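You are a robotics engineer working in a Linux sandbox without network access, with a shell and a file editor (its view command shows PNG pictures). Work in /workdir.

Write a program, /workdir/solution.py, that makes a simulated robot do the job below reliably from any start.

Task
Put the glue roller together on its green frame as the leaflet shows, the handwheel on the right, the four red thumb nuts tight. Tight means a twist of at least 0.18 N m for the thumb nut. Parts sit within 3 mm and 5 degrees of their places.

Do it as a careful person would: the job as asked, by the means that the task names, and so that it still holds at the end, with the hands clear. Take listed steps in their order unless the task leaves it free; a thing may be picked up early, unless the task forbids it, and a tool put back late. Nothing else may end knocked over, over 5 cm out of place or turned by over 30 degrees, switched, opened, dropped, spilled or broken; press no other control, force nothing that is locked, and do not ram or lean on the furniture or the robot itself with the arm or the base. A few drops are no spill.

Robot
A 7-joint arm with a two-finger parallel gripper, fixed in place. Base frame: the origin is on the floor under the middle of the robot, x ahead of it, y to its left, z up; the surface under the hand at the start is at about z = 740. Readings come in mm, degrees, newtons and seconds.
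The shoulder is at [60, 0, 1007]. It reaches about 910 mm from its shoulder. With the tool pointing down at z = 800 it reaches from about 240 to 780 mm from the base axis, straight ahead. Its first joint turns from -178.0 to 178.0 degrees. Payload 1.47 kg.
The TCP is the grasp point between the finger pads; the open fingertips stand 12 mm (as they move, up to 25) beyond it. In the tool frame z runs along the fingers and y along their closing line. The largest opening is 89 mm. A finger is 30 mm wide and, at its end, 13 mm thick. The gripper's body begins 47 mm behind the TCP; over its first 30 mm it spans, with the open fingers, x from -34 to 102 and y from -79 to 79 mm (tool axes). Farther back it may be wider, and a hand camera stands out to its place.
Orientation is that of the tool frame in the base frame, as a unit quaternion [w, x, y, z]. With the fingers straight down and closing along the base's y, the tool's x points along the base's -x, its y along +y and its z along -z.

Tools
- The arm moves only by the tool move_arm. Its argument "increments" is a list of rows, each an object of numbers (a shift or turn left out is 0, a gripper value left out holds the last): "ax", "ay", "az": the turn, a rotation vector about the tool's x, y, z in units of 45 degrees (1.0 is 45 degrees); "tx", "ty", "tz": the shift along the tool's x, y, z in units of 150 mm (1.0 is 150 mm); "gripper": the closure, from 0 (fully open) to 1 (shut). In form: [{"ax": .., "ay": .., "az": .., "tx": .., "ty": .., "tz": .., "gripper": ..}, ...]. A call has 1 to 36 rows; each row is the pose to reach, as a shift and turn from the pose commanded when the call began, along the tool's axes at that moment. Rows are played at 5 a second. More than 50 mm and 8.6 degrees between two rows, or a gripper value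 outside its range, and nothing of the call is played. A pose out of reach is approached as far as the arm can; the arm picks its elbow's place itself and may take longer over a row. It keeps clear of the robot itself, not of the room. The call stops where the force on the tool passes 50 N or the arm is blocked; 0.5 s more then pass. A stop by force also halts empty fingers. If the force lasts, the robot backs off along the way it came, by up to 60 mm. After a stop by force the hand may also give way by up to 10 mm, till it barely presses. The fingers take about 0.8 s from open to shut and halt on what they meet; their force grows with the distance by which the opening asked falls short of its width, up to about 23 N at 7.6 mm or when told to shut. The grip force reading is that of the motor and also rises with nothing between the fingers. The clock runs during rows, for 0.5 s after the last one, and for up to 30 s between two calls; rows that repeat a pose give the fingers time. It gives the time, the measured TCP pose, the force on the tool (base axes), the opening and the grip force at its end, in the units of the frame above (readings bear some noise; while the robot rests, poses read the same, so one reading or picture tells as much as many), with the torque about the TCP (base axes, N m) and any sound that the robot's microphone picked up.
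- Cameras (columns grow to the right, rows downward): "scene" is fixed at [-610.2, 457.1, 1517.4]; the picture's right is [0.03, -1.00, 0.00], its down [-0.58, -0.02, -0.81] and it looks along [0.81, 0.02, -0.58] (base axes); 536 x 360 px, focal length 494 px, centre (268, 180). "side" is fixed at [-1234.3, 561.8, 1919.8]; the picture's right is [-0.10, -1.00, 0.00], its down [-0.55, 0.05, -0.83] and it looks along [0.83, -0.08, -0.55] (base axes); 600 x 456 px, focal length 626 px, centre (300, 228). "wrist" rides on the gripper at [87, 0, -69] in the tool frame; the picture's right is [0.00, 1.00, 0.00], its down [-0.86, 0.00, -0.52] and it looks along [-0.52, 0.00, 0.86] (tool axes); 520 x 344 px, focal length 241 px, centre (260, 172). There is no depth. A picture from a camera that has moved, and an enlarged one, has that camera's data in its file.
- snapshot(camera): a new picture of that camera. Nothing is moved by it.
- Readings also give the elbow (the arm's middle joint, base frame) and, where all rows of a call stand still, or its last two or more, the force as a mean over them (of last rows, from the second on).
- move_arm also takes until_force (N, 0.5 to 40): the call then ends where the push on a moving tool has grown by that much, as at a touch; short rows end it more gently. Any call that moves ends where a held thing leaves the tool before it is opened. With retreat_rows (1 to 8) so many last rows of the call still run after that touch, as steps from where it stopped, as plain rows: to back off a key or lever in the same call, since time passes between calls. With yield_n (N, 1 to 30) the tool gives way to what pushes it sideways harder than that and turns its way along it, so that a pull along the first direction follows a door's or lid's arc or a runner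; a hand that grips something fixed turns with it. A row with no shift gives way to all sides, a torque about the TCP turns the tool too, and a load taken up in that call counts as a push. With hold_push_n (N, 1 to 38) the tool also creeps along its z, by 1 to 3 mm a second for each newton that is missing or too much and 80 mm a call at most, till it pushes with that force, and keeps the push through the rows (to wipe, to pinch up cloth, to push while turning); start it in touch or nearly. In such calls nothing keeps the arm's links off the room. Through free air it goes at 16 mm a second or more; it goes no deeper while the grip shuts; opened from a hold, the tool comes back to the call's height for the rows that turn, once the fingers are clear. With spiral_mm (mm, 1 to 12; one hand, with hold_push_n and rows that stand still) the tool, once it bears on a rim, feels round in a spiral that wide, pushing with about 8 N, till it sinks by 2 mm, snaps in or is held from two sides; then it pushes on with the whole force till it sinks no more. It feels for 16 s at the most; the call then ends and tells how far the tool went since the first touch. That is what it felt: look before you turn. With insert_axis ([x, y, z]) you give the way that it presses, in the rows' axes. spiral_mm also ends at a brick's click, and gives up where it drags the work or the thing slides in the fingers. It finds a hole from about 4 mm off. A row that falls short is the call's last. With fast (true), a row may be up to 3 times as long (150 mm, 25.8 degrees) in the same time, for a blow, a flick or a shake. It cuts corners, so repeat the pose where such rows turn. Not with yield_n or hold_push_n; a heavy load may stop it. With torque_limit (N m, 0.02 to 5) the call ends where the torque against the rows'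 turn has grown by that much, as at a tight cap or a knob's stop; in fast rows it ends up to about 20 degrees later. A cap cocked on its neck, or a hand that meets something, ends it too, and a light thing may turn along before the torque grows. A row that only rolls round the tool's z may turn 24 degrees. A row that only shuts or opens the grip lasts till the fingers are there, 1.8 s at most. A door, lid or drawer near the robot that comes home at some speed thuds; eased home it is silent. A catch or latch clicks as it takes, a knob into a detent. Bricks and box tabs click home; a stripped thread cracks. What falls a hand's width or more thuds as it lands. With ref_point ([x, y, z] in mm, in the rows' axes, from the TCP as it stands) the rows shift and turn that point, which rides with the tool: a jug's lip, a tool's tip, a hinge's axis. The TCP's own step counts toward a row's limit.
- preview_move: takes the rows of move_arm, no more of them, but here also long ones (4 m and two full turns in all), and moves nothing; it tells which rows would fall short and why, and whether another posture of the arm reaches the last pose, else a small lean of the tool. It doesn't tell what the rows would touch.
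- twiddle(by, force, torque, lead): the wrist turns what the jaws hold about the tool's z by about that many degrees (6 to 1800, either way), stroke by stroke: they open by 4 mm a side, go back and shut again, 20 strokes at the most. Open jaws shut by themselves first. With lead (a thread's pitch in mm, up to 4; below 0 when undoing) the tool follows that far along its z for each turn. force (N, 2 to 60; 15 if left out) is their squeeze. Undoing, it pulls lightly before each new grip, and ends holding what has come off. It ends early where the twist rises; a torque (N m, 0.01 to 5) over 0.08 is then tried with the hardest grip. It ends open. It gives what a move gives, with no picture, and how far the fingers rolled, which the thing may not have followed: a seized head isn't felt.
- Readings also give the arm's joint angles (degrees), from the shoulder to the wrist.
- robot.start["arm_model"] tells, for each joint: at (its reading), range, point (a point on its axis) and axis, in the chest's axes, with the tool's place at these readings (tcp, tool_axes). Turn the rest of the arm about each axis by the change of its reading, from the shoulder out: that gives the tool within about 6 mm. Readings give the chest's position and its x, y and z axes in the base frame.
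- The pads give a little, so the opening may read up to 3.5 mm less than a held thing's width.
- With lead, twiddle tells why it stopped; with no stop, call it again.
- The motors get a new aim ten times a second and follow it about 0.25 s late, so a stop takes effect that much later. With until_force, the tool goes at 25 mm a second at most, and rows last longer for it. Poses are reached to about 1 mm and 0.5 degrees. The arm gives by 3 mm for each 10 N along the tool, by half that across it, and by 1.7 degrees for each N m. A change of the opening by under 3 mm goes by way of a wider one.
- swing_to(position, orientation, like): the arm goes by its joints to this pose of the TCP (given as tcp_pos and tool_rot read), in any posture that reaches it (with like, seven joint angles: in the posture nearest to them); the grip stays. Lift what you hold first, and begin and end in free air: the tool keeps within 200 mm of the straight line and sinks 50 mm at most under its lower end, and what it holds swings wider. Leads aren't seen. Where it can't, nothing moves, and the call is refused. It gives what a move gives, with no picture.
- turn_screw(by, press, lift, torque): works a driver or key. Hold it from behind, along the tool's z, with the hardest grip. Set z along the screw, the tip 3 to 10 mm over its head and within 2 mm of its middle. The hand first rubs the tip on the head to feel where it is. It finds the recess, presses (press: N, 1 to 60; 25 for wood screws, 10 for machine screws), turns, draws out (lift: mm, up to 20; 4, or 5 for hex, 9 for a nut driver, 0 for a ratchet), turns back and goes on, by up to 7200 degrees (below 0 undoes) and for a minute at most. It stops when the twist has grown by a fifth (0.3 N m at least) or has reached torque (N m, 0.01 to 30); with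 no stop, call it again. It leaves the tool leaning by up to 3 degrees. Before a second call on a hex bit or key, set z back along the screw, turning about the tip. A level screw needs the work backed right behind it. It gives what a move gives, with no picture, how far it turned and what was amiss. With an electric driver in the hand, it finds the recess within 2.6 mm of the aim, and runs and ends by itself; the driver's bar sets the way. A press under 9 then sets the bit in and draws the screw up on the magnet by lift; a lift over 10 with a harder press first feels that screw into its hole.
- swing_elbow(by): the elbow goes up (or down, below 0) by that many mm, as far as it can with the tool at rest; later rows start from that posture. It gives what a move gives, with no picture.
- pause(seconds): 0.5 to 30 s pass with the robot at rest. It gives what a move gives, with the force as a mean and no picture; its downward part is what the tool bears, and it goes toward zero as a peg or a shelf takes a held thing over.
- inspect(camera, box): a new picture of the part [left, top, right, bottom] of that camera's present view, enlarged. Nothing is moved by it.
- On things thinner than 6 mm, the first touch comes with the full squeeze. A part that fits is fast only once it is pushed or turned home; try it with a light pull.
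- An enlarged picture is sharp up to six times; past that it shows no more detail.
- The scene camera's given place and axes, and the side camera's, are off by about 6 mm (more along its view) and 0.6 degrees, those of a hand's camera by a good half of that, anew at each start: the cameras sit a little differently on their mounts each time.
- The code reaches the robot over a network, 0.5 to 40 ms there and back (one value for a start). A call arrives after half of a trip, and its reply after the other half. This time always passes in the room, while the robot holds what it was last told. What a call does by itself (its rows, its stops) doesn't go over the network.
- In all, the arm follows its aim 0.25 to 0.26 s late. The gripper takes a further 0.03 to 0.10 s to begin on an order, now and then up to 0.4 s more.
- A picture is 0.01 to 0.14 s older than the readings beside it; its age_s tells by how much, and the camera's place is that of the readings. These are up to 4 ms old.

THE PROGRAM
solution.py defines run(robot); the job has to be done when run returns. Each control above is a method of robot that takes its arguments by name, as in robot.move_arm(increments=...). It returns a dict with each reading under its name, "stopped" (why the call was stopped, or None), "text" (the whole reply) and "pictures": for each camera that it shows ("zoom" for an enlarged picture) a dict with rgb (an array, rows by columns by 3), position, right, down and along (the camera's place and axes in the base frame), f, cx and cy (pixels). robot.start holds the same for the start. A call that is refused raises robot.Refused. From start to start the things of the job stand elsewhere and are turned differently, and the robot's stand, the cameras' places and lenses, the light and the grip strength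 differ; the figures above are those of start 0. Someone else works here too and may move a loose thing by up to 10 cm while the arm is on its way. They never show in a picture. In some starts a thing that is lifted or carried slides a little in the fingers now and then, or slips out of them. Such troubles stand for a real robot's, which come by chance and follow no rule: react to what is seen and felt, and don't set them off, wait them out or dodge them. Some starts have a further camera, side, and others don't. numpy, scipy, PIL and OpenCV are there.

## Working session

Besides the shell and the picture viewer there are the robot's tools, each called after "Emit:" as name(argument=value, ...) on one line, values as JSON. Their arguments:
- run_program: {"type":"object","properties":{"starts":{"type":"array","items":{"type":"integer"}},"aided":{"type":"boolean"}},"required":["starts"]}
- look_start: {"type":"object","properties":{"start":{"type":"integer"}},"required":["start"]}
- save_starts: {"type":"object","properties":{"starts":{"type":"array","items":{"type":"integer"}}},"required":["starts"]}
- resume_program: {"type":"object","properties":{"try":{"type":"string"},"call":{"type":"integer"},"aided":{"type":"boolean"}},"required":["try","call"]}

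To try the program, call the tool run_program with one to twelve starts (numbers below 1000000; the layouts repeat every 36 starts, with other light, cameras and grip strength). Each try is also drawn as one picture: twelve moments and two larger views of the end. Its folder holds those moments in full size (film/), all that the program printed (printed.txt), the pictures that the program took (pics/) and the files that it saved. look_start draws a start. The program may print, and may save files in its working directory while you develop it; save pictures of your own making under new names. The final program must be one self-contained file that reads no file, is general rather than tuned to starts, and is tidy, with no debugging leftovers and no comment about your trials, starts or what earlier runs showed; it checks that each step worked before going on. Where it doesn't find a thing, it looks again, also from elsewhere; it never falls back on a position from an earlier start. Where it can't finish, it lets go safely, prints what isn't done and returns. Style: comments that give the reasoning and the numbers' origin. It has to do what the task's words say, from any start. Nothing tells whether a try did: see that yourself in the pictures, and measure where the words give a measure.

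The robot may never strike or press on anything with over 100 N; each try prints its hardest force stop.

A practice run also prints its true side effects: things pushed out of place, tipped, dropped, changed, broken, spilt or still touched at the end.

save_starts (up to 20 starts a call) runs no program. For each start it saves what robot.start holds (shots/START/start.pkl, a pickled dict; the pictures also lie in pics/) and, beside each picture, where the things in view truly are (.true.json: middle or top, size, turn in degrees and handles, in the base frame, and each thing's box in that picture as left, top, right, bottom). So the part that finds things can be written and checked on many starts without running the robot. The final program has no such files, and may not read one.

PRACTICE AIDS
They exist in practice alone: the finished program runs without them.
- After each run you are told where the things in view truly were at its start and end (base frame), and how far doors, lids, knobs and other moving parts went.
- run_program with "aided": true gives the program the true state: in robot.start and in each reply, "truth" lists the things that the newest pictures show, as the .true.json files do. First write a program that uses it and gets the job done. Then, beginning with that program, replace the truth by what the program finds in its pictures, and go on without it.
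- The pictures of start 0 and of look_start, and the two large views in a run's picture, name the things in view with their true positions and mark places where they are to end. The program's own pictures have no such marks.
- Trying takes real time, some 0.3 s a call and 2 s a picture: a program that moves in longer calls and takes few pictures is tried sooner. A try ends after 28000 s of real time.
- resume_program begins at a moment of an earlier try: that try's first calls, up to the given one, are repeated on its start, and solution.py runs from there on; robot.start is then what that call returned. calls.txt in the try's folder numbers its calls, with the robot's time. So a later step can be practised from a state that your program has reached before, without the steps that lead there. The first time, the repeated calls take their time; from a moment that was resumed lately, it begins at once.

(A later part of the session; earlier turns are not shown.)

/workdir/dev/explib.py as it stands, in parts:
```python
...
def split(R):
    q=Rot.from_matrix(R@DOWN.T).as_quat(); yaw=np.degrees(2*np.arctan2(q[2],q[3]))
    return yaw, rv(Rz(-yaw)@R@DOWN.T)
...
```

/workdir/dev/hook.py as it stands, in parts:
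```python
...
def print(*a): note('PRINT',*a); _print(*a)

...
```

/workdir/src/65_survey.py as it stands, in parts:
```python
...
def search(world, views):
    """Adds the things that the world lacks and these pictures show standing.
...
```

View /workdir/pics/m4.png

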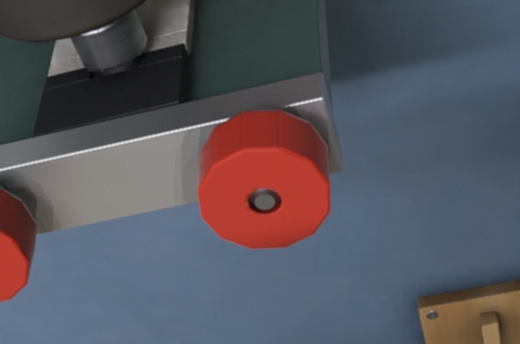

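Emit:
run_program(starts=[178,179,180,181,182,183,184,185,186,187,188,189])

```text
start 178: the program ran to its end; ended at 2663 s after 935 calls; force stops 0; side effects: none; picture: runs/034_start178/film.png
truly, at the start (base frame, mm): steel glue roller middle [29.0, 507.0, 778.0], turned -45.0 degrees; rubber roller middle [82.0, 577.0, 778.0], turned -45.0 degrees; glue trough middle [188.0, 594.0, 754.0], turned -51.0 degrees; feed table middle [516.0, 98.0, 766.0], turned 154.0 degrees; orange wiper bar middle [361.0, 460.0, 765.0], turned -45.0 degrees; brass bearing block middle [414.0, 206.0, 750.0], turned -125.0 degrees; white spacer block middle [351.0, 186.0, 777.0], turned -31.0 degrees; black bearing block middle [186.0, 255.0, 751.0], turned 23.0 degrees; bridge bar middle [583.0, 208.0, 761.0], turned -45.0 degrees; brass bearing block middle [133.0, 316.0, 750.0], turned -5.0 degrees; white spacer block middle [421.0, 455.0, 777.0], turned -76.0 degrees; black bearing block middle [596.0, 354.0, 751.0], turned 79.0 degrees; bridge bar middle [614.0, 177.0, 761.0], turned -46.0 degrees; thumb nut middle [428.0, 331.0, 748.0], turned -112.0 degrees; thumb nut middle [499.0, 276.0, 748.0], turned 45.0 degrees; thumb nut middle [466.0, 421.0, 748.0], turned -109.0 degrees
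truly, at the end (base frame, mm): steel glue roller middle [284.0, 367.0, 789.0], turned -45.0 degrees; rubber roller middle [276.0, 376.0, 863.0], turned -45.0 degrees; glue trough middle [275.0, 375.0, 766.0], turned -45.0 degrees; feed table middle [219.0, 318.0, 816.0], turned -45.0 degrees; orange wiper bar middle [297.0, 394.0, 803.0], turned -45.0 degrees; brass bearing block middle [336.0, 315.0, 780.0], turned -45.0 degrees; white spacer block middle [216.0, 435.0, 827.0], turned -45.0 degrees; black bearing block middle [336.0, 314.0, 874.0], turned -45.0 degrees; bridge bar middle [336.0, 314.0, 889.0], turned -46.0 degrees; brass bearing block middle [216.0, 435.0, 780.0], turned -45.0 degrees; white spacer block middle [336.0, 314.0, 827.0], turned -45.0 degrees; black bearing block middle [216.0, 435.0, 874.0], turned 135.0 degrees; bridge bar middle [216.0, 434.0, 889.0], turned -46.0 degrees; thumb nut middle [192.0, 411.0, 902.0], turned -66.0 degrees; thumb nut middle [313.0, 291.0, 902.0], turned 21.0 degrees; thumb nut middle [359.0, 338.0, 902.0], turned 159.0 degrees
glue trough: the arm was stopped: stopped in row 9: the held thing left the tool; the commanded pose is now the measured one
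steel glue roller: the arm was stopped: stopped in row 9: the held thing left the tool; the commanded pose is now the measured one
thumb nut: the fingers found no thumb nut between them
The glue roller is together; the thumb nuts bore 0.30, 0.30, 0.30, 0.30 N m.

start 179: the program ran to its end; ended at 2546 s after 853 calls; force stops 0; side effects: none; picture: runs/034_start179/film.png
truly, at the start (base frame, mm): steel glue roller middle [29.0, 649.0, 778.0], turned -45.0 degrees; rubber roller middle [82.0, 718.0, 778.0], turned -45.0 degrees; glue trough middle [150.0, 759.0, 754.0], turned -41.0 degrees; feed table middle [643.0, 216.0, 755.0], turned 26.0 degrees; orange wiper bar middle [361.0, 601.0, 765.0], turned -45.0 degrees; brass bearing block middle [591.0, 518.0, 750.0], turned -91.0 degrees; white spacer block middle [489.0, 242.0, 777.0], turned -63.0 degrees; black bearing block middle [306.0, 337.0, 751.0], turned -92.0 degrees; bridge bar middle [583.0, 350.0, 761.0], turned -45.0 degrees; brass bearing block middle [341.0, 549.0, 750.0], turned -128.0 degrees; white spacer block middle [378.0, 367.0, 777.0], turned -100.0 degrees; black bearing block middle [463.0, 567.0, 751.0], turned 86.0 degrees; bridge bar middle [619.0, 315.0, 761.0], turned -45.0 degrees; thumb nut middle [484.0, 368.0, 748.0], turned 95.0 degrees; thumb nut middle [423.0, 501.0, 748.0], turned -158.0 degrees; thumb nut middle [536.0, 477.0, 748.0], turned 132.0 degrees
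truly, at the end (base frame, mm): steel glue roller middle [284.0, 508.0, 789.0], turned -45.0 degrees; rubber roller middle [276.0, 516.0, 863.0], turned -45.0 degrees; glue trough middle [276.0, 516.0, 766.0], turned -45.0 degrees; feed table middle [219.0, 460.0, 816.0], turned 135.0 degrees; orange wiper bar middle [296.0, 537.0, 803.0], turned -45.0 degrees; brass bearing block middle [336.0, 456.0, 780.0], turned -45.0 degrees; white spacer block middle [336.0, 456.0, 827.0], turned -45.0 degrees; black bearing block middle [216.0, 576.0, 874.0], turned -45.0 degrees; bridge bar middle [217.0, 576.0, 889.0], turned -45.0 degrees; brass bearing block middle [216.0, 576.0, 780.0], turned -45.0 degrees; white spacer block middle [216.0, 576.0, 826.0], turned -45.0 degrees; black bearing block middle [336.0, 456.0, 874.0], turned 135.0 degrees; bridge bar middle [336.0, 455.0, 889.0], turned -45.0 degrees; thumb nut middle [313.0, 433.0, 902.0], turned -168.0 degrees; thumb nut middle [239.0, 600.0, 902.0], turned 38.0 degrees; thumb nut middle [359.0, 479.0, 902.0], turned -149.0 degrees
The glue roller is together; the thumb nuts bore 0.30, 0.30, 0.30, 0.30 N m.

start 180: the program ran to its end; ended at 2580 s after 905 calls; force stops 0; side effects: none; picture: runs/034_start180/film.png
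truly, at the start (base frame, mm): steel glue roller middle [29.0, 507.0, 778.0], turned -45.0 degrees; rubber roller middle [82.0, 577.0, 778.0], turned -45.0 degrees; glue trough middle [189.0, 584.0, 754.0], turned -51.0 degrees; feed table middle [654.0, 66.0, 755.0], turned -40.0 degrees; orange wiper bar middle [361.0, 460.0, 765.0], turned -45.0 degrees; brass bearing block middle [397.0, 254.0, 750.0], turned -127.0 degrees; white spacer block middle [477.0, 148.0, 777.0], turned 28.0 degrees; black bearing block middle [611.0, 305.0, 751.0], turned 149.0 degrees; bridge bar middle [583.0, 208.0, 761.0], turned -45.0 degrees; brass bearing block middle [540.0, 363.0, 750.0], turned -11.0 degrees; white spacer block middle [342.0, 190.0, 777.0], turned -61.0 degrees; bridge bar middle [619.0, 173.0, 761.0], turned -45.0 degrees; thumb nut middle [475.0, 306.0, 748.0], turned 75.0 degrees; thumb nut middle [416.0, 167.0, 748.0], turned -60.0 degrees; thumb nut middle [471.0, 395.0, 748.0], turned -159.0 degrees; thumb nut middle [491.0, 218.0, 748.0], turned 108.0 degrees
truly, at the end (base frame, mm): steel glue roller middle [284.0, 366.0, 789.0], turned -45.0 degrees; rubber roller middle [276.0, 374.0, 863.0], turned -45.0 degrees; glue trough middle [275.0, 375.0, 766.0], turned 135.0 degrees; feed table middle [219.0, 318.0, 816.0], turned 135.0 degrees; orange wiper bar middle [297.0, 394.0, 803.0], turned -45.0 degrees; brass bearing block middle [216.0, 434.0, 780.0], turned -45.0 degrees; white spacer block middle [216.0, 435.0, 827.0], turned 135.0 degrees; black bearing block middle [336.0, 314.0, 874.0], turned -45.0 degrees; bridge bar middle [216.0, 434.0, 889.0], turned -46.0 degrees; brass bearing block middle [336.0, 314.0, 780.0], turned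 -45.0 degrees; white spacer block middle [336.0, 314.0, 826.0], turned -45.0 degrees; black bearing block middle [216.0, 435.0, 874.0], turned -45.0 degrees; bridge bar middle [336.0, 314.0, 889.0], turned -45.0 degrees; thumb nut middle [359.0, 338.0, 902.0], turned 36.0 degrees; thumb nut middle [239.0, 458.0, 902.0], turned -71.0 degrees; thumb nut middle [192.0, 411.0, 902.0], turned 161.0 degrees
feed table: the fingers found no feed table between them
orange wiper bar: the orange wiper bar slipped out of the fingers
The glue roller is together; the thumb nuts bore 0.30, 0.30, 0.30, 0.30 N m.

start 181: the program ran to its end; ended at 2289 s after 785 calls; force stops 0; side effects: none; picture: runs/034_start181/film.png
truly, at the start (base frame, mm): steel glue roller middle [65.0, 472.0, 778.0], turned -45.0 degrees; rubber roller middle [117.0, 541.0, 778.0], turned -45.0 degrees; glue trough middle [212.0, 562.0, 754.0], turned -36.0 degrees; feed table middle [699.0, 75.0, 750.0], turned -127.0 degrees; orange wiper bar middle [396.0, 424.0, 765.0], turned -45.0 degrees; brass bearing block middle [453.0, 210.0, 750.0], turned -136.0 degrees; white spacer block middle [559.0, 106.0, 777.0], turned -92.0 degrees; black bearing block middle [139.0, 331.0, 751.0], turned -154.0 degrees; bridge bar middle [619.0, 173.0, 761.0], turned -45.0 degrees; brass bearing block middle [211.0, 434.0, 750.0], turned 51.0 degrees; white spacer block middle [652.0, 304.0, 777.0], turned 128.0 degrees; black bearing block middle [586.0, -63.0, 751.0], turned 160.0 degrees; bridge bar middle [654.0, 138.0, 761.0], turned -45.0 degrees; thumb nut middle [421.0, 120.0, 748.0], turned 54.0 degrees; thumb nut middle [526.0, 215.0, 748.0], turned -119.0 degrees; thumb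 nut middle [546.0, 361.0, 748.0], turned 152.0 degrees
truly, at the end (base frame, mm): steel glue roller middle [320.0, 331.0, 789.0], turned -45.0 degrees; rubber roller middle [312.0, 340.0, 863.0], turned -45.0 degrees; glue trough middle [312.0, 339.0, 766.0], turned -45.0 degrees; feed table middle [255.0, 283.0, 816.0], turned -45.0 degrees; orange wiper bar middle [331.0, 359.0, 803.0], turned -45.0 degrees; white spacer block middle [251.0, 399.0, 827.0], turned -45.0 degrees; black bearing block middle [251.0, 399.0, 874.0], turned 135.0 degrees; bridge bar middle [250.0, 399.0, 889.0], turned -45.0 degrees; brass bearing block middle [251.0, 400.0, 780.0], turned 135.0 degrees; white spacer block middle [372.0, 279.0, 827.0], turned 135.0 degrees; black bearing block middle [371.0, 279.0, 874.0], turned 135.0 degrees; bridge bar middle [372.0, 279.0, 889.0], turned -46.0 degrees; thumb nut middle [395.0, 303.0, 902.0], turned 10.0 degrees; thumb nut middle [274.0, 423.0, 902.0], turned -143.0 degrees; thumb nut middle [228.0, 376.0, 902.0], turned 148.0 degrees; thumb nut middle [348.0, 256.0, 902.0], turned -70.0 degrees
The glue roller is together; the thumb nuts bore 0.30, 0.30, 0.30, 0.30 N m.

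start 182: the program ran to its end; ended at 4557 s after 2006 calls; force stops 0; side effects: none; picture: runs/034_start182/film.png
truly, at the start (base frame, mm): steel glue roller middle [529.0, 388.0, 778.0], turned -90.0 degrees; rubber roller middle [616.0, 400.0, 778.0], turned -90.0 degrees; glue trough middle [699.0, 324.0, 754.0], turned -88.0 degrees; feed table middle [712.0, -345.0, 750.0], turned -17.0 degrees; orange wiper bar middle [730.0, 120.0, 765.0], turned -90.0 degrees; brass bearing block middle [703.0, -108.0, 750.0], turned 106.0 degrees; white spacer block middle [690.0, -24.0, 777.0], turned 19.0 degrees; black bearing block middle [580.0, -84.0, 751.0], turned -171.0 degrees; bridge bar middle [710.0, -215.0, 761.0], turned -90.0 degrees; brass bearing block middle [480.0, 125.0, 750.0], turned 94.0 degrees; white spacer block middle [466.0, -345.0, 777.0], turned -113.0 degrees; black bearing block middle [691.0, 101.0, 751.0], turned -144.0 degrees; bridge bar middle [710.0, -265.0, 761.0], turned -90.0 degrees; thumb nut middle [566.0, -35.0, 748.0], turned -91.0 degrees; thumb nut middle [607.0, -148.0, 748.0], turned 109.0 degrees; thumb nut middle [847.0, 101.0, 748.0], turned -161.0 degrees
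truly, at the end (base frame, mm): steel glue roller middle [610.0, 110.0, 789.0], turned -90.0 degrees; rubber roller middle [611.0, 121.0, 865.0], turned -90.0 degrees; glue trough middle [611.0, 120.0, 766.0], turned -90.0 degrees; feed table middle [530.0, 120.0, 816.0], turned -90.0 degrees; orange wiper bar middle [639.0, 120.0, 803.0], turned -90.0 degrees; brass bearing block middle [610.0, 35.0, 780.0], turned 90.0 degrees; white spacer block middle [610.0, 205.0, 831.0], turned 90.0 degrees; black bearing block middle [602.0, -12.0, 751.0], turned 153.0 degrees; bridge bar middle [713.0, -224.0, 761.0], turned -54.0 degrees; brass bearing block middle [610.0, 205.0, 780.0], turned 90.0 degrees; white spacer block middle [610.0, 35.0, 827.0], turned -90.0 degrees; black bearing block middle [610.0, 205.0, 878.0], turned -90.0 degrees; bridge bar middle [710.0, -268.0, 761.0], turned -82.0 degrees; thumb nut middle [566.0, -35.0, 748.0], turned -91.0 degrees; thumb nut middle [609.0, -147.0, 748.0], turned 109.0 degrees; thumb nut middle [847.0, 101.0, 748.0], turned -161.0 degrees
feed table: the arm was stopped: stopped in row 10: the held thing left the tool; the commanded pose is now the measured one
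feed table: the black bearing block is not where it was seen
feed table: the arm was stopped: stopped in row 9: the held thing left the tool; the commanded pose is now the measured one
orange wiper bar: the orange wiper bar slipped out of the fingers
black bearing block: the arm was stopped: stopped in row 5: the held thing left the tool; the commanded pose is now the measured one
Stopped: the black bearing block could not be fitted. Not done: black bearing block, black bearing block, bridge bar, bridge bar, thumb nut, thumb nut, thumb nut, thumb nut

start 183: the program ran to its end; ended at 3260 s after 1100 calls; force stops 0; side effects: none; picture: runs/034_start183/film.png
truly, at the start (base frame, mm): steel glue roller middle [-6.0, 613.0, 778.0], turned -45.0 degrees; rubber roller middle [46.0, 683.0, 778.0], turned -45.0 degrees; glue trough middle [140.0, 694.0, 754.0], turned -42.0 degrees; feed table middle [455.0, 134.0, 763.0], turned -35.0 degrees; orange wiper bar middle [325.0, 566.0, 765.0], turned -45.0 degrees; brass bearing block middle [373.0, 460.0, 750.0], turned -153.0 degrees; white spacer block middle [286.0, 318.0, 777.0], turned 42.0 degrees; black bearing block middle [642.0, 210.0, 751.0], turned -3.0 degrees; bridge bar middle [548.0, 315.0, 761.0], turned -45.0 degrees; brass bearing block middle [187.0, 326.0, 750.0], turned 59.0 degrees; white spacer block middle [314.0, 273.0, 777.0], turned 164.0 degrees; black bearing block middle [433.0, 575.0, 751.0], turned 60.0 degrees; bridge bar middle [583.0, 279.0, 761.0], turned -45.0 degrees; thumb nut middle [383.0, 346.0, 748.0], turned 72.0 degrees; thumb nut middle [404.0, 410.0, 748.0], turned 16.0 degrees; thumb nut middle [415.0, 288.0, 748.0], turned 39.0 degrees
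truly, at the end (base frame, mm): steel glue roller middle [248.0, 473.0, 789.0], turned -45.0 degrees; rubber roller middle [240.0, 481.0, 863.0], turned -45.0 degrees; glue trough middle [240.0, 480.0, 766.0], turned -45.0 degrees; feed table middle [184.0, 424.0, 816.0], turned 135.0 degrees; orange wiper bar middle [260.0, 501.0, 803.0], turned -45.0 degrees; brass bearing block middle [301.0, 421.0, 780.0], turned 134.0 degrees; white spacer block middle [180.0, 541.0, 827.0], turned -45.0 degrees; black bearing block middle [301.0, 420.0, 874.0], turned -45.0 degrees; bridge bar middle [301.0, 420.0, 889.0], turned 135.0 degrees; brass bearing block middle [180.0, 541.0, 780.0], turned -45.0 degrees; white spacer block middle [301.0, 421.0, 827.0], turned 135.0 degrees; black bearing block middle [180.0, 540.0, 874.0], turned -45.0 degrees; bridge bar middle [181.0, 540.0, 889.0], turned -45.0 degrees; thumb nut middle [277.0, 397.0, 902.0], turned -19.0 degrees; thumb nut middle [324.0, 444.0, 902.0], turned -18.0 degrees; thumb nut middle [204.0, 564.0, 902.0], turned 2.0 degrees
brass bearing block: the arm was stopped: stopped in row 6: the held thing left the tool; the commanded pose is now the measured one
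brass bearing block: the arm was stopped: stopped in row 8: the held thing left the tool; the commanded pose is now the measured one
glue trough: the arm was stopped: stopped in row 9: the held thing left the tool; the commanded pose is now the measured one
bridge bar: the arm was stopped: stopped in row 7: the held thing left the tool; the commanded pose is now the measured one
bridge bar: the bridge bar slipped out of the fingers
bridge bar: the arm was stopped: stopped in row 8: the held thing left the tool; the commanded pose is now the measured one
bridge bar: something is in the place where the bridge bar was to be put down
bridge bar: something is in the place where the bridge bar was to be put down
bridge bar: the bridge bar slipped out of the fingers
bridge bar: the arm was stopped: stopped in row 8: the held thing left the tool; the commanded pose is now the measured one
The glue roller is together; the thumb nuts bore 0.30, 0.30, 0.30, 0.30 N m.

start 184: the program ran to its end; ended at 2470 s after 830 calls; force stops 0; side effects: none; picture: runs/034_start184/film.png
truly, at the start (base frame, mm): steel glue roller middle [135.0, 543.0, 778.0], turned -45.0 degrees; rubber roller middle [188.0, 612.0, 778.0], turned -45.0 degrees; glue trough middle [278.0, 648.0, 754.0], turned -53.0 degrees; feed table middle [598.0, 78.0, 766.0], turned 30.0 degrees; orange wiper bar middle [467.0, 495.0, 765.0], turned -45.0 degrees; brass bearing block middle [216.0, 387.0, 750.0], turned 102.0 degrees; white spacer block middle [686.0, -16.0, 777.0], turned -168.0 degrees; black bearing block middle [486.0, 417.0, 751.0], turned 88.0 degrees; bridge bar middle [689.0, 244.0, 761.0], turned -45.0 degrees; brass bearing block middle [523.0, 127.0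, 750.0], turned -8.0 degrees; white spacer block middle [647.0, 299.0, 777.0], turned 23.0 degrees; black bearing block middle [494.0, 218.0, 751.0], turned 94.0 degrees; bridge bar middle [725.0, 209.0, 761.0], turned -45.0 degrees; thumb nut middle [468.0, 274.0, 748.0], turned 48.0 degrees; thumb nut middle [523.0, 313.0, 748.0], turned 49.0 degrees; thumb nut middle [553.0, 406.0, 748.0], turned 153.0 degrees
truly, at the end (base frame, mm): steel glue roller middle [390.0, 402.0, 789.0], turned -45.0 degrees; rubber roller middle [383.0, 410.0, 863.0], turned -45.0 degrees; glue trough middle [383.0, 410.0, 766.0], turned 135.0 degrees; feed table middle [325.0, 354.0, 816.0], turned 135.0 degrees; orange wiper bar middle [403.0, 430.0, 803.0], turned -45.0 degrees; brass bearing block middle [442.0, 350.0, 780.0], turned 135.0 degrees; white spacer block middle [322.0, 470.0, 827.0], turned -45.0 degrees; black bearing block middle [442.0, 350.0, 874.0], turned 135.0 degrees; bridge bar middle [322.0, 469.0, 889.0], turned -45.0 degrees; brass bearing block middle [322.0, 470.0, 780.0], turned -45.0 degrees; white spacer block middle [442.0, 350.0, 827.0], turned -45.0 degrees; black bearing block middle [322.0, 470.0, 874.0], turned 135.0 degrees; bridge bar middle [442.0, 349.0, 889.0], turned -45.0 degrees; thumb nut middle [419.0, 327.0, 902.0], turned 81.0 degrees; thumb nut middle [345.0, 494.0, 902.0], turned 63.0 degrees; thumb nut middle [298.0, 447.0, 902.0], turned 105.0 degrees
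glue trough: the glue trough is no longer where it was seen
black bearing block: the fingers found no black bearing block between them
The glue roller is together; the thumb nuts bore 0.30, 0.30, 0.30, 0.30 N m.

start 185: the program ran to its end; ended at 2277 s after 766 calls; force stops 0; side effects: none; picture: runs/034_start185/film.png
truly, at the start (base frame, mm): steel glue roller middle [100.0, 578.0, 778.0], turned -45.0 degrees; rubber roller middle [153.0, 647.0, 778.0], turned -45.0 degrees; glue trough middle [258.0, 652.0, 754.0], turned -45.0 degrees; feed table middle [598.0, 131.0, 767.0], turned 45.0 degrees; orange wiper bar middle [431.0, 530.0, 765.0], turned -45.0 degrees; brass bearing block middle [159.0, 424.0, 750.0], turned -118.0 degrees; white spacer block middle [690.0, 13.0, 777.0], turned -121.0 degrees; black bearing block middle [455.0, 180.0, 751.0], turned 114.0 degrees; bridge bar middle [654.0, 279.0, 761.0], turned -45.0 degrees; brass bearing block middle [366.0, 253.0, 750.0], turned 42.0 degrees; white spacer block middle [785.0, 248.0, 777.0], turned 164.0 degrees; black bearing block middle [750.0, 122.0, 751.0], turned -9.0 degrees; bridge bar middle [689.0, 244.0, 761.0], turned -45.0 degrees; thumb nut middle [481.0, 299.0, 748.0], turned 48.0 degrees; thumb nut middle [551.0, 332.0, 748.0], turned 20.0 degrees; thumb nut middle [520.0, 529.0, 748.0], turned -14.0 degrees
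truly, at the end (base frame, mm): steel glue roller middle [354.0, 437.0, 789.0], turned -45.0 degrees; rubber roller middle [347.0, 445.0, 863.0], turned -45.0 degrees; glue trough middle [347.0, 445.0, 766.0], turned -45.0 degrees; feed table middle [290.0, 389.0, 816.0], turned 135.0 degrees; orange wiper bar middle [367.0, 465.0, 803.0], turned -45.0 degrees; brass bearing block middle [286.0, 506.0, 780.0], turned 135.0 degrees; white spacer block middle [407.0, 385.0, 827.0], turned 135.0 degrees; black bearing block middle [407.0, 385.0, 874.0], turned 135.0 degrees; bridge bar middle [287.0, 504.0, 889.0], turned -45.0 degrees; brass bearing block middle [406.0, 385.0, 780.0], turned 135.0 degrees; white spacer block middle [287.0, 506.0, 827.0], turned 135.0 degrees; black bearing block middle [286.0, 505.0, 874.0], turned -45.0 degrees; bridge bar middle [407.0, 384.0, 889.0], turned -45.0 degrees; thumb nut middle [310.0, 529.0, 902.0], turned -27.0 degrees; thumb nut middle [263.0, 482.0, 902.0], turned -30.0 degrees; thumb nut middle [430.0, 409.0, 902.0], turned -124.0 degrees
The glue roller is together; the thumb nuts bore 0.30, 0.30, 0.30, 0.30 N m.

start 186: the program ran to its end; ended at 2639 s after 922 calls; force stops 0; side effects: none; picture: runs/034_start186/film.png
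truly, at the start (base frame, mm): steel glue roller middle [379.0, 438.0, 778.0], turned -90.0 degrees; rubber roller middle [466.0, 450.0, 778.0], turned -90.0 degrees; glue trough middle [546.0, 376.0, 754.0], turned -86.0 degrees; feed table middle [578.0, 4.0, 766.0], turned 43.0 degrees; orange wiper bar middle [580.0, 170.0, 765.0], turned -90.0 degrees; brass bearing block middle [660.0, -213.0, 750.0], turned -59.0 degrees; white spacer block middle [376.0, -31.0, 777.0], turned 102.0 degrees; black bearing block middle [355.0, 28.0, 751.0], turned -86.0 degrees; bridge bar middle [560.0, -165.0, 761.0], turned -90.0 degrees; brass bearing block middle [647.0, 109.0, 750.0], turned 159.0 degrees; white spacer block middle [675.0, 16.0, 777.0], turned 82.0 degrees; black bearing block middle [455.0, -334.0, 751.0], turned 77.0 degrees; bridge bar middle [560.0, -215.0, 761.0], turned -90.0 degrees; thumb nut middle [514.0, 16.0, 748.0], turned 20.0 degrees; thumb nut middle [559.0, -59.0, 749.0], turned -160.0 degrees; thumb nut middle [575.0, 37.0, 750.0], turned 18.0 degrees
truly, at the end (base frame, mm): steel glue roller middle [460.0, 158.0, 789.0], turned -90.0 degrees; rubber roller middle [460.0, 169.0, 863.0], turned -90.0 degrees; glue trough middle [461.0, 169.0, 766.0], turned -90.0 degrees; feed table middle [380.0, 170.0, 816.0], turned 90.0 degrees; orange wiper bar middle [488.0, 170.0, 803.0], turned -90.0 degrees; brass bearing block middle [460.0, 255.0, 780.0], turned 90.0 degrees; white spacer block middle [460.0, 255.0, 827.0], turned 90.0 degrees; black bearing block middle [460.0, 85.0, 874.0], turned -90.0 degrees; bridge bar middle [459.0, 254.0, 889.0], turned -90.0 degrees; brass bearing block middle [460.0, 85.0, 780.0], turned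 90.0 degrees; white spacer block middle [460.0, 85.0, 827.0], turned 90.0 degrees; black bearing block middle [460.0, 255.0, 874.0], turned 90.0 degrees; bridge bar middle [460.0, 84.0, 889.0], turned -90.0 degrees; thumb nut middle [427.0, 85.0, 902.0], turned 54.0 degrees; thumb nut middle [493.0, 255.0, 902.0], turned 172.0 degrees; thumb nut middle [427.0, 255.0, 902.0], turned -1.0 degrees
brass bearing block: the brass bearing block has slid in the fingers too far to be seated
white spacer block: the arm was stopped: stopped in row 5: the held thing left the tool; the commanded pose is now the measured one
The glue roller is together; the thumb nuts bore 0.30, 0.30, 0.30, 0.30 N m.

start 187: the program ran to its end; ended at 2465 s after 839 calls; force stops 0; side effects: none; picture: runs/034_start187/film.png
truly, at the start (base frame, mm): steel glue roller middle [135.0, 543.0, 778.0], turned -45.0 degrees; rubber roller middle [188.0, 612.0, 778.0], turned -45.0 degrees; glue trough middle [269.0, 670.0, 754.0], turned -40.0 degrees; feed table middle [740.0, 68.0, 750.0], turned -130.0 degrees; orange wiper bar middle [467.0, 495.0, 765.0], turned -45.0 degrees; brass bearing block middle [234.0, 372.0, 750.0], turned -136.0 degrees; white spacer block middle [401.0, 222.0, 777.0], turned 71.0 degrees; black bearing block middle [485.0, 283.0, 751.0], turned 111.0 degrees; bridge bar middle [689.0, 244.0, 761.0], turned -45.0 degrees; brass bearing block middle [462.0, 174.0, 750.0], turned -124.0 degrees; white spacer block middle [595.0, 234.0, 777.0], turned -113.0 degrees; black bearing block middle [597.0, 445.0, 751.0], turned -107.0 degrees; bridge bar middle [725.0, 209.0, 761.0], turned -45.0 degrees; thumb nut middle [537.0, 390.0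, 748.0], turned 20.0 degrees; thumb nut middle [521.0, 243.0, 748.0], turned 26.0 degrees; thumb nut middle [634.0, 366.0, 748.0], turned 64.0 degrees
truly, at the end (base frame, mm): steel glue roller middle [390.0, 403.0, 789.0], turned -45.0 degrees; rubber roller middle [382.0, 410.0, 863.0], turned -45.0 degrees; glue trough middle [382.0, 410.0, 766.0], turned -45.0 degrees; feed table middle [326.0, 354.0, 816.0], turned -45.0 degrees; orange wiper bar middle [402.0, 431.0, 803.0], turned -45.0 degrees; brass bearing block middle [442.0, 350.0, 780.0], turned 135.0 degrees; white spacer block middle [442.0, 350.0, 827.0], turned 135.0 degrees; black bearing block middle [322.0, 470.0, 874.0], turned 136.0 degrees; bridge bar middle [322.0, 470.0, 889.0], turned -45.0 degrees; brass bearing block middle [322.0, 470.0, 780.0], turned -45.0 degrees; white spacer block middle [322.0, 470.0, 827.0], turned -45.0 degrees; black bearing block middle [442.0, 350.0, 874.0], turned -45.0 degrees; bridge bar middle [443.0, 349.0, 889.0], turned -45.0 degrees; thumb nut middle [419.0, 327.0, 902.0], turned 13.0 degrees; thumb nut middle [298.0, 447.0, 902.0], turned 13.0 degrees; thumb nut middle [345.0, 494.0, 902.0], turned 55.0 degrees
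brass bearing block: the brass bearing block slipped out of the fingers
The glue roller is together; the thumb nuts bore 0.30, 0.30, 0.30, 0.30 N m.

start 188: the program ran to its end; ended at 2368 s after 807 calls; force stops 0; side effects: none; picture: runs/034_start188/film.png
truly, at the start (base frame, mm): steel glue roller middle [379.0, 438.0, 778.0], turned -90.0 degrees; rubber roller middle [466.0, 450.0, 778.0], turned -90.0 degrees; glue trough middle [545.0, 401.0, 754.0], turned -87.0 degrees; feed table middle [598.0, -63.0, 758.0], turned -33.0 degrees; orange wiper bar middle [580.0, 170.0, 765.0], turned -90.0 degrees; brass bearing block middle [311.0, 201.0, 750.0], turned -11.0 degrees; white spacer block middle [451.0, -43.0, 777.0], turned -178.0 degrees; black bearing block middle [532.0, 292.0, 751.0], turned 139.0 degrees; bridge bar middle [560.0, -165.0, 761.0], turned -90.0 degrees; brass bearing block middle [377.0, -89.0, 750.0], turned 127.0 degrees; white spacer block middle [671.0, 140.0, 777.0], turned -154.0 degrees; black bearing block middle [396.0, -335.0, 751.0], turned 5.0 degrees; bridge bar middle [560.0, -215.0, 761.0], turned -90.0 degrees; thumb nut middle [507.0, 23.0, 748.0], turned 122.0 degrees; thumb nut middle [557.0, -77.0, 750.0], turned 19.0 degrees; thumb nut middle [570.0, 46.0, 748.0], turned 73.0 degrees
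truly, at the end (base frame, mm): steel glue roller middle [459.0, 159.0, 789.0], turned -90.0 degrees; rubber roller middle [459.0, 170.0, 863.0], turned -90.0 degrees; glue trough middle [459.0, 170.0, 766.0], turned -90.0 degrees; feed table middle [380.0, 169.0, 816.0], turned -90.0 degrees; orange wiper bar middle [488.0, 169.0, 803.0], turned -90.0 degrees; brass bearing block middle [460.0, 255.0, 780.0], turned -90.0 degrees; white spacer block middle [460.0, 255.0, 826.0], turned -90.0 degrees; black bearing block middle [460.0, 255.0, 874.0], turned 90.0 degrees; bridge bar middle [460.0, 255.0, 889.0], turned -91.0 degrees; brass bearing block middle [460.0, 85.0, 780.0], turned 90.0 degrees; white spacer block middle [460.0, 85.0, 827.0], turned -90.0 degrees; black bearing block middle [460.0, 85.0, 874.0], turned 90.0 degrees; bridge bar middle [460.0, 84.0, 889.0], turned -90.0 degrees; thumb nut middle [493.0, 255.0, 902.0], turned 26.0 degrees; thumb nut middle [427.0, 85.0, 902.0], turned 1.0 degrees; thumb nut middle [427.0, 255.0, 902.0], turned 60.0 degrees
brass bearing block: the fingers met something on the way to the brass bearing block
The glue roller is together; the thumb nuts bore 0.30, 0.30, 0.30, 0.30 N m.

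start 189: the program ran to its end; ended at 2429 s after 864 calls; force stops 0; side effects: none; picture: runs/034_start189/film.png
truly, at the start (base frame, mm): steel glue roller middle [65.0, 543.0, 778.0], turned -45.0 degrees; rubber roller middle [117.0, 612.0, 778.0], turned -45.0 degrees; glue trough middle [168.0, 678.0, 754.0], turned -38.0 degrees; feed table middle [594.0, 22.0, 760.0], turned -32.0 degrees; orange wiper bar middle [396.0, 495.0, 765.0], turned -45.0 degrees; brass bearing block middle [148.0, 385.0, 750.0], turned 158.0 degrees; white spacer block middle [411.0, 250.0, 777.0], turned 48.0 degrees; black bearing block middle [747.0, 194.0, 751.0], turned 154.0 degrees; bridge bar middle [619.0, 244.0, 761.0], turned -45.0 degrees; brass bearing block middle [554.0, 412.0, 750.0], turned 67.0 degrees; white spacer block middle [451.0, 105.0, 777.0], turned 5.0 degrees; black bearing block middle [483.0, 390.0, 751.0], turned -114.0 degrees; bridge bar middle [654.0, 208.0, 761.0], turned -45.0 degrees; thumb nut middle [428.0, 188.0, 748.0], turned 175.0 degrees; thumb nut middle [483.0, 227.0, 748.0], turned 174.0 degrees; thumb nut middle [522.0, 507.0, 748.0], turned 99.0 degrees
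truly, at the end (base frame, mm): steel glue roller middle [319.0, 402.0, 789.0], turned -45.0 degrees; rubber roller middle [311.0, 410.0, 863.0], turned -45.0 degrees; glue trough middle [311.0, 410.0, 766.0], turned -45.0 degrees; feed table middle [255.0, 353.0, 816.0], turned 135.0 degrees; orange wiper bar middle [331.0, 430.0, 803.0], turned -45.0 degrees; brass bearing block middle [251.0, 470.0, 780.0], turned 135.0 degrees; white spacer block middle [371.0, 350.0, 827.0], turned 135.0 degrees; black bearing block middle [371.0, 350.0, 874.0], turned 135.0 degrees; bridge bar middle [251.0, 469.0, 889.0], turned -45.0 degrees; brass bearing block middle [371.0, 350.0, 780.0], turned 135.0 degrees; white spacer block middle [251.0, 470.0, 827.0], turned -45.0 degrees; black bearing block middle [251.0, 470.0, 874.0], turned -45.0 degrees; bridge bar middle [372.0, 350.0, 889.0], turned -45.0 degrees; thumb nut middle [228.0, 447.0, 902.0], turned 130.0 degrees; thumb nut middle [348.0, 327.0, 902.0], turned 136.0 degrees; thumb nut middle [395.0, 373.0, 902.0], turned -168.0 degrees
black bearing block: the fingers found no black bearing block between them
The glue roller is together; the thumb nuts bore 0.30, 0.30, 0.30, 0.30 N m.
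```

```bash
cd /workdir; head -5 runs/034_start182/calls.txt | cut -c1-250; python - <<'E'
from PIL import Image, ImageDraw
import glob,json,numpy as np,re
fs=sorted(glob.glob('runs/034_start182/pics/*zoom.png'),key=lambda f:int(re.search(r'/(\d+)_zoom',f)[1]))
out=[]
for f in fs:
    j=json.load(open(f[:-3]+'json')); w,h=Image.open(f).size
    for name,P in (('sp',[610,205,827.]),('steel',[610,108,789.])):
        p=np.array(P)-j['position']; z=p@j['along']
        u,v=j['f']*(p@j['right'])/z+j['cx'],j['f']*(p@j['down'])/z+j['cy']
        if abs(u-w/2)<35 and abs(v-h/2)<35 and j['f']>330: out.append((name,f))
print([(n,f.split('/')[-1]) for n,f in out])
M=Image.new('RGB',(1560,688))
for k,(n,f) in enumerate(out[:6]):
    im=Image.open(f).convert('RGB').resize((520,344)); ImageDraw.Draw(im).text((4,4),n+f.split('/')[-1],fill='yellow'); M.paste(im,(k%3*520,k//3*344))
M.save('pics/m3.png')
E
```

```text
1 1.4 s move_arm
2 6.9 s move_arm
3 6.9 s snapshot
4 7.1 s snapshot
5 9.8 s move_arm
[('steel', '040_zoom.png'), ('steel', '043_zoom.png'), ('steel', '045_zoom.png'), ('steel', '048_zoom.png'), ('sp', '665_zoom.png'), ('sp', '668_zoom.png'), ('sp', '671_zoom.png'), ('sp', '707_zoom.png'), ('sp', '710_zoom.png'), ('sp', '713_zoom.png'), ('sp', '749_zoom.png'), ('sp', '752_zoom.png'), ('steel', '837_zoom.png'), ('steel', '884_zoom.png'), ('steel', '930_zoom.png'), ('steel', '978_zoom.png'), ('steel', '1025_zoom.png'), ('steel', '1073_zoom.png'), ('steel', '1119_zoom.png'), ('steel', '1167_zoom.png')]
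```

View /workdir/pics/m3.png

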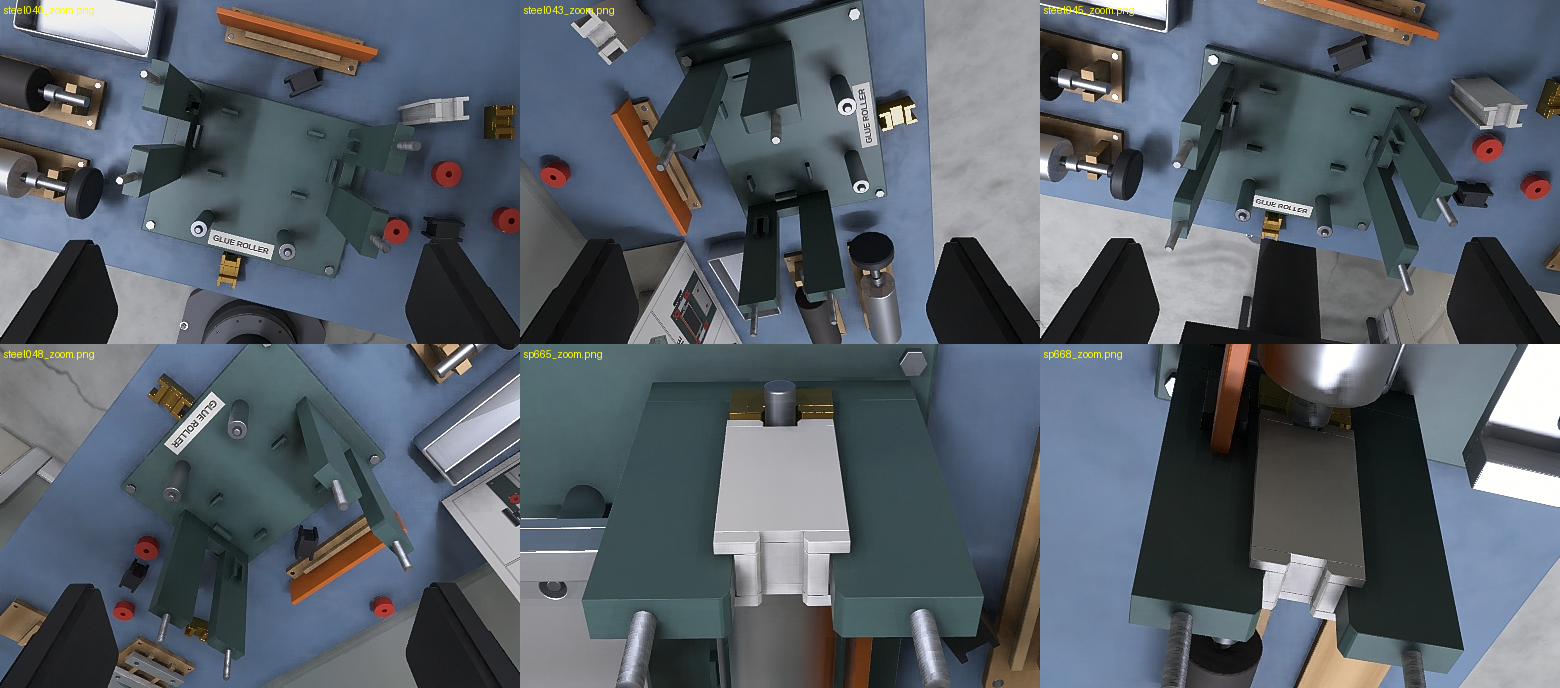

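```bash
cd /workdir && python - <<'E'
from PIL import Image, ImageDraw
import glob,json,numpy as np,re
M=Image.new('RGB',(1600,800))
for k,n in enumerate((665,668,671,707,710,713,749,752)):
    f=f'runs/034_start182/pics/{n}_zoom.png'; j=json.load(open(f[:-3]+'json'))
    p=np.array([610,200,789.])-j['position']; z=p@j['along']
    u,v=j['f']*(p@j['right'])/z+j['cx'],j['f']*(p@j['down'])/z+j['cy']
    im=Image.open(f).convert('RGB').crop((int(u)-70,int(v)-70,int(u)+70,int(v)+70)).resize((400,400),Image.LANCZOS).point(lambda x:255*(x/255)**.6); ImageDraw.Draw(im).text((4,4),str(n),fill='yellow'); M.paste(im,(k%4*400,k//4*400))
M.save('pics/m3.png')
E
grep -h -A12 '== steel' runs/03[012]_*/log.txt | grep '^seat' | sed 's/seat \[//; s/,.*//' | sort -n | tr '\n' ' '; echo; for d in runs/03[012]_*; do awk '/^== white/{f=1} /^== rubber/{f=0} f&&/^down/{l=$0} f&&/^seat/{split(l,a,","); split($0,b,","); printf "%s/%s ", a[3], b[3]}' $d/log.txt; done
```

```text
 1.2/ -0.2  0.9/ 0.1  0.4/ -0.2  1.0/ 0.1  -0.8/ 0.3  -1.2/ 0.3  0.9/ -0.2  0.2/ -0.4  0.0/ -0.3  1.2/ -0.1  0.6/ -0.2  -0.5/ -0.3  0.9/ -0.7  1.1/ -0.3  0.8/ -0.4  0.9/ -0.1  0.9/ -0.5  0.5/ -0.6  0.8/ -0.3  0.9/ -0.3  0.9/ -0.3  1.0/ -0.5  -0.6/ 0.6  0.9/ -0.3  0.8/ -0.3  0.7/ -0.4  0.8/ -0.1  1.4/ -0.1  1.2/ -0.4  0.5/ -0.1  1.1/ -0.2  0.9/ -0.4  0.9/ -0.4  0.8/ -0.5  0.8/ -0.0  1.0/ 0.3  0.9/ -0.1  1.2/ 0.2  0.9/ 0.1  1.0/ 0.0  0.8/ -0.0  0.7/ -0.1  0.8/ -0.4  1.0/ -0.2  0.2/ -0.6  0.9/ -0.2  0.8/ -0.1  1.0/ -0.4  0.8/ -0.1  1.1/ -0.3  0.7/ -0.4  -1.1/ 0.3  0.9/ -0.2  1.0/ -0.4  1.0/ -0.1  0.8/ -0.3  1.1/ -0.3  1.2/ -0.0  1.0/ 0.1  0.9/ 0.2  0.7/ -0.7  12.0/ -0.2  0.9/ -0.5  0.9/ -0.4  0.7/ -0.1  1.2/ -0.0  0.7/ -0.5  1.1/ -0.4 
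```

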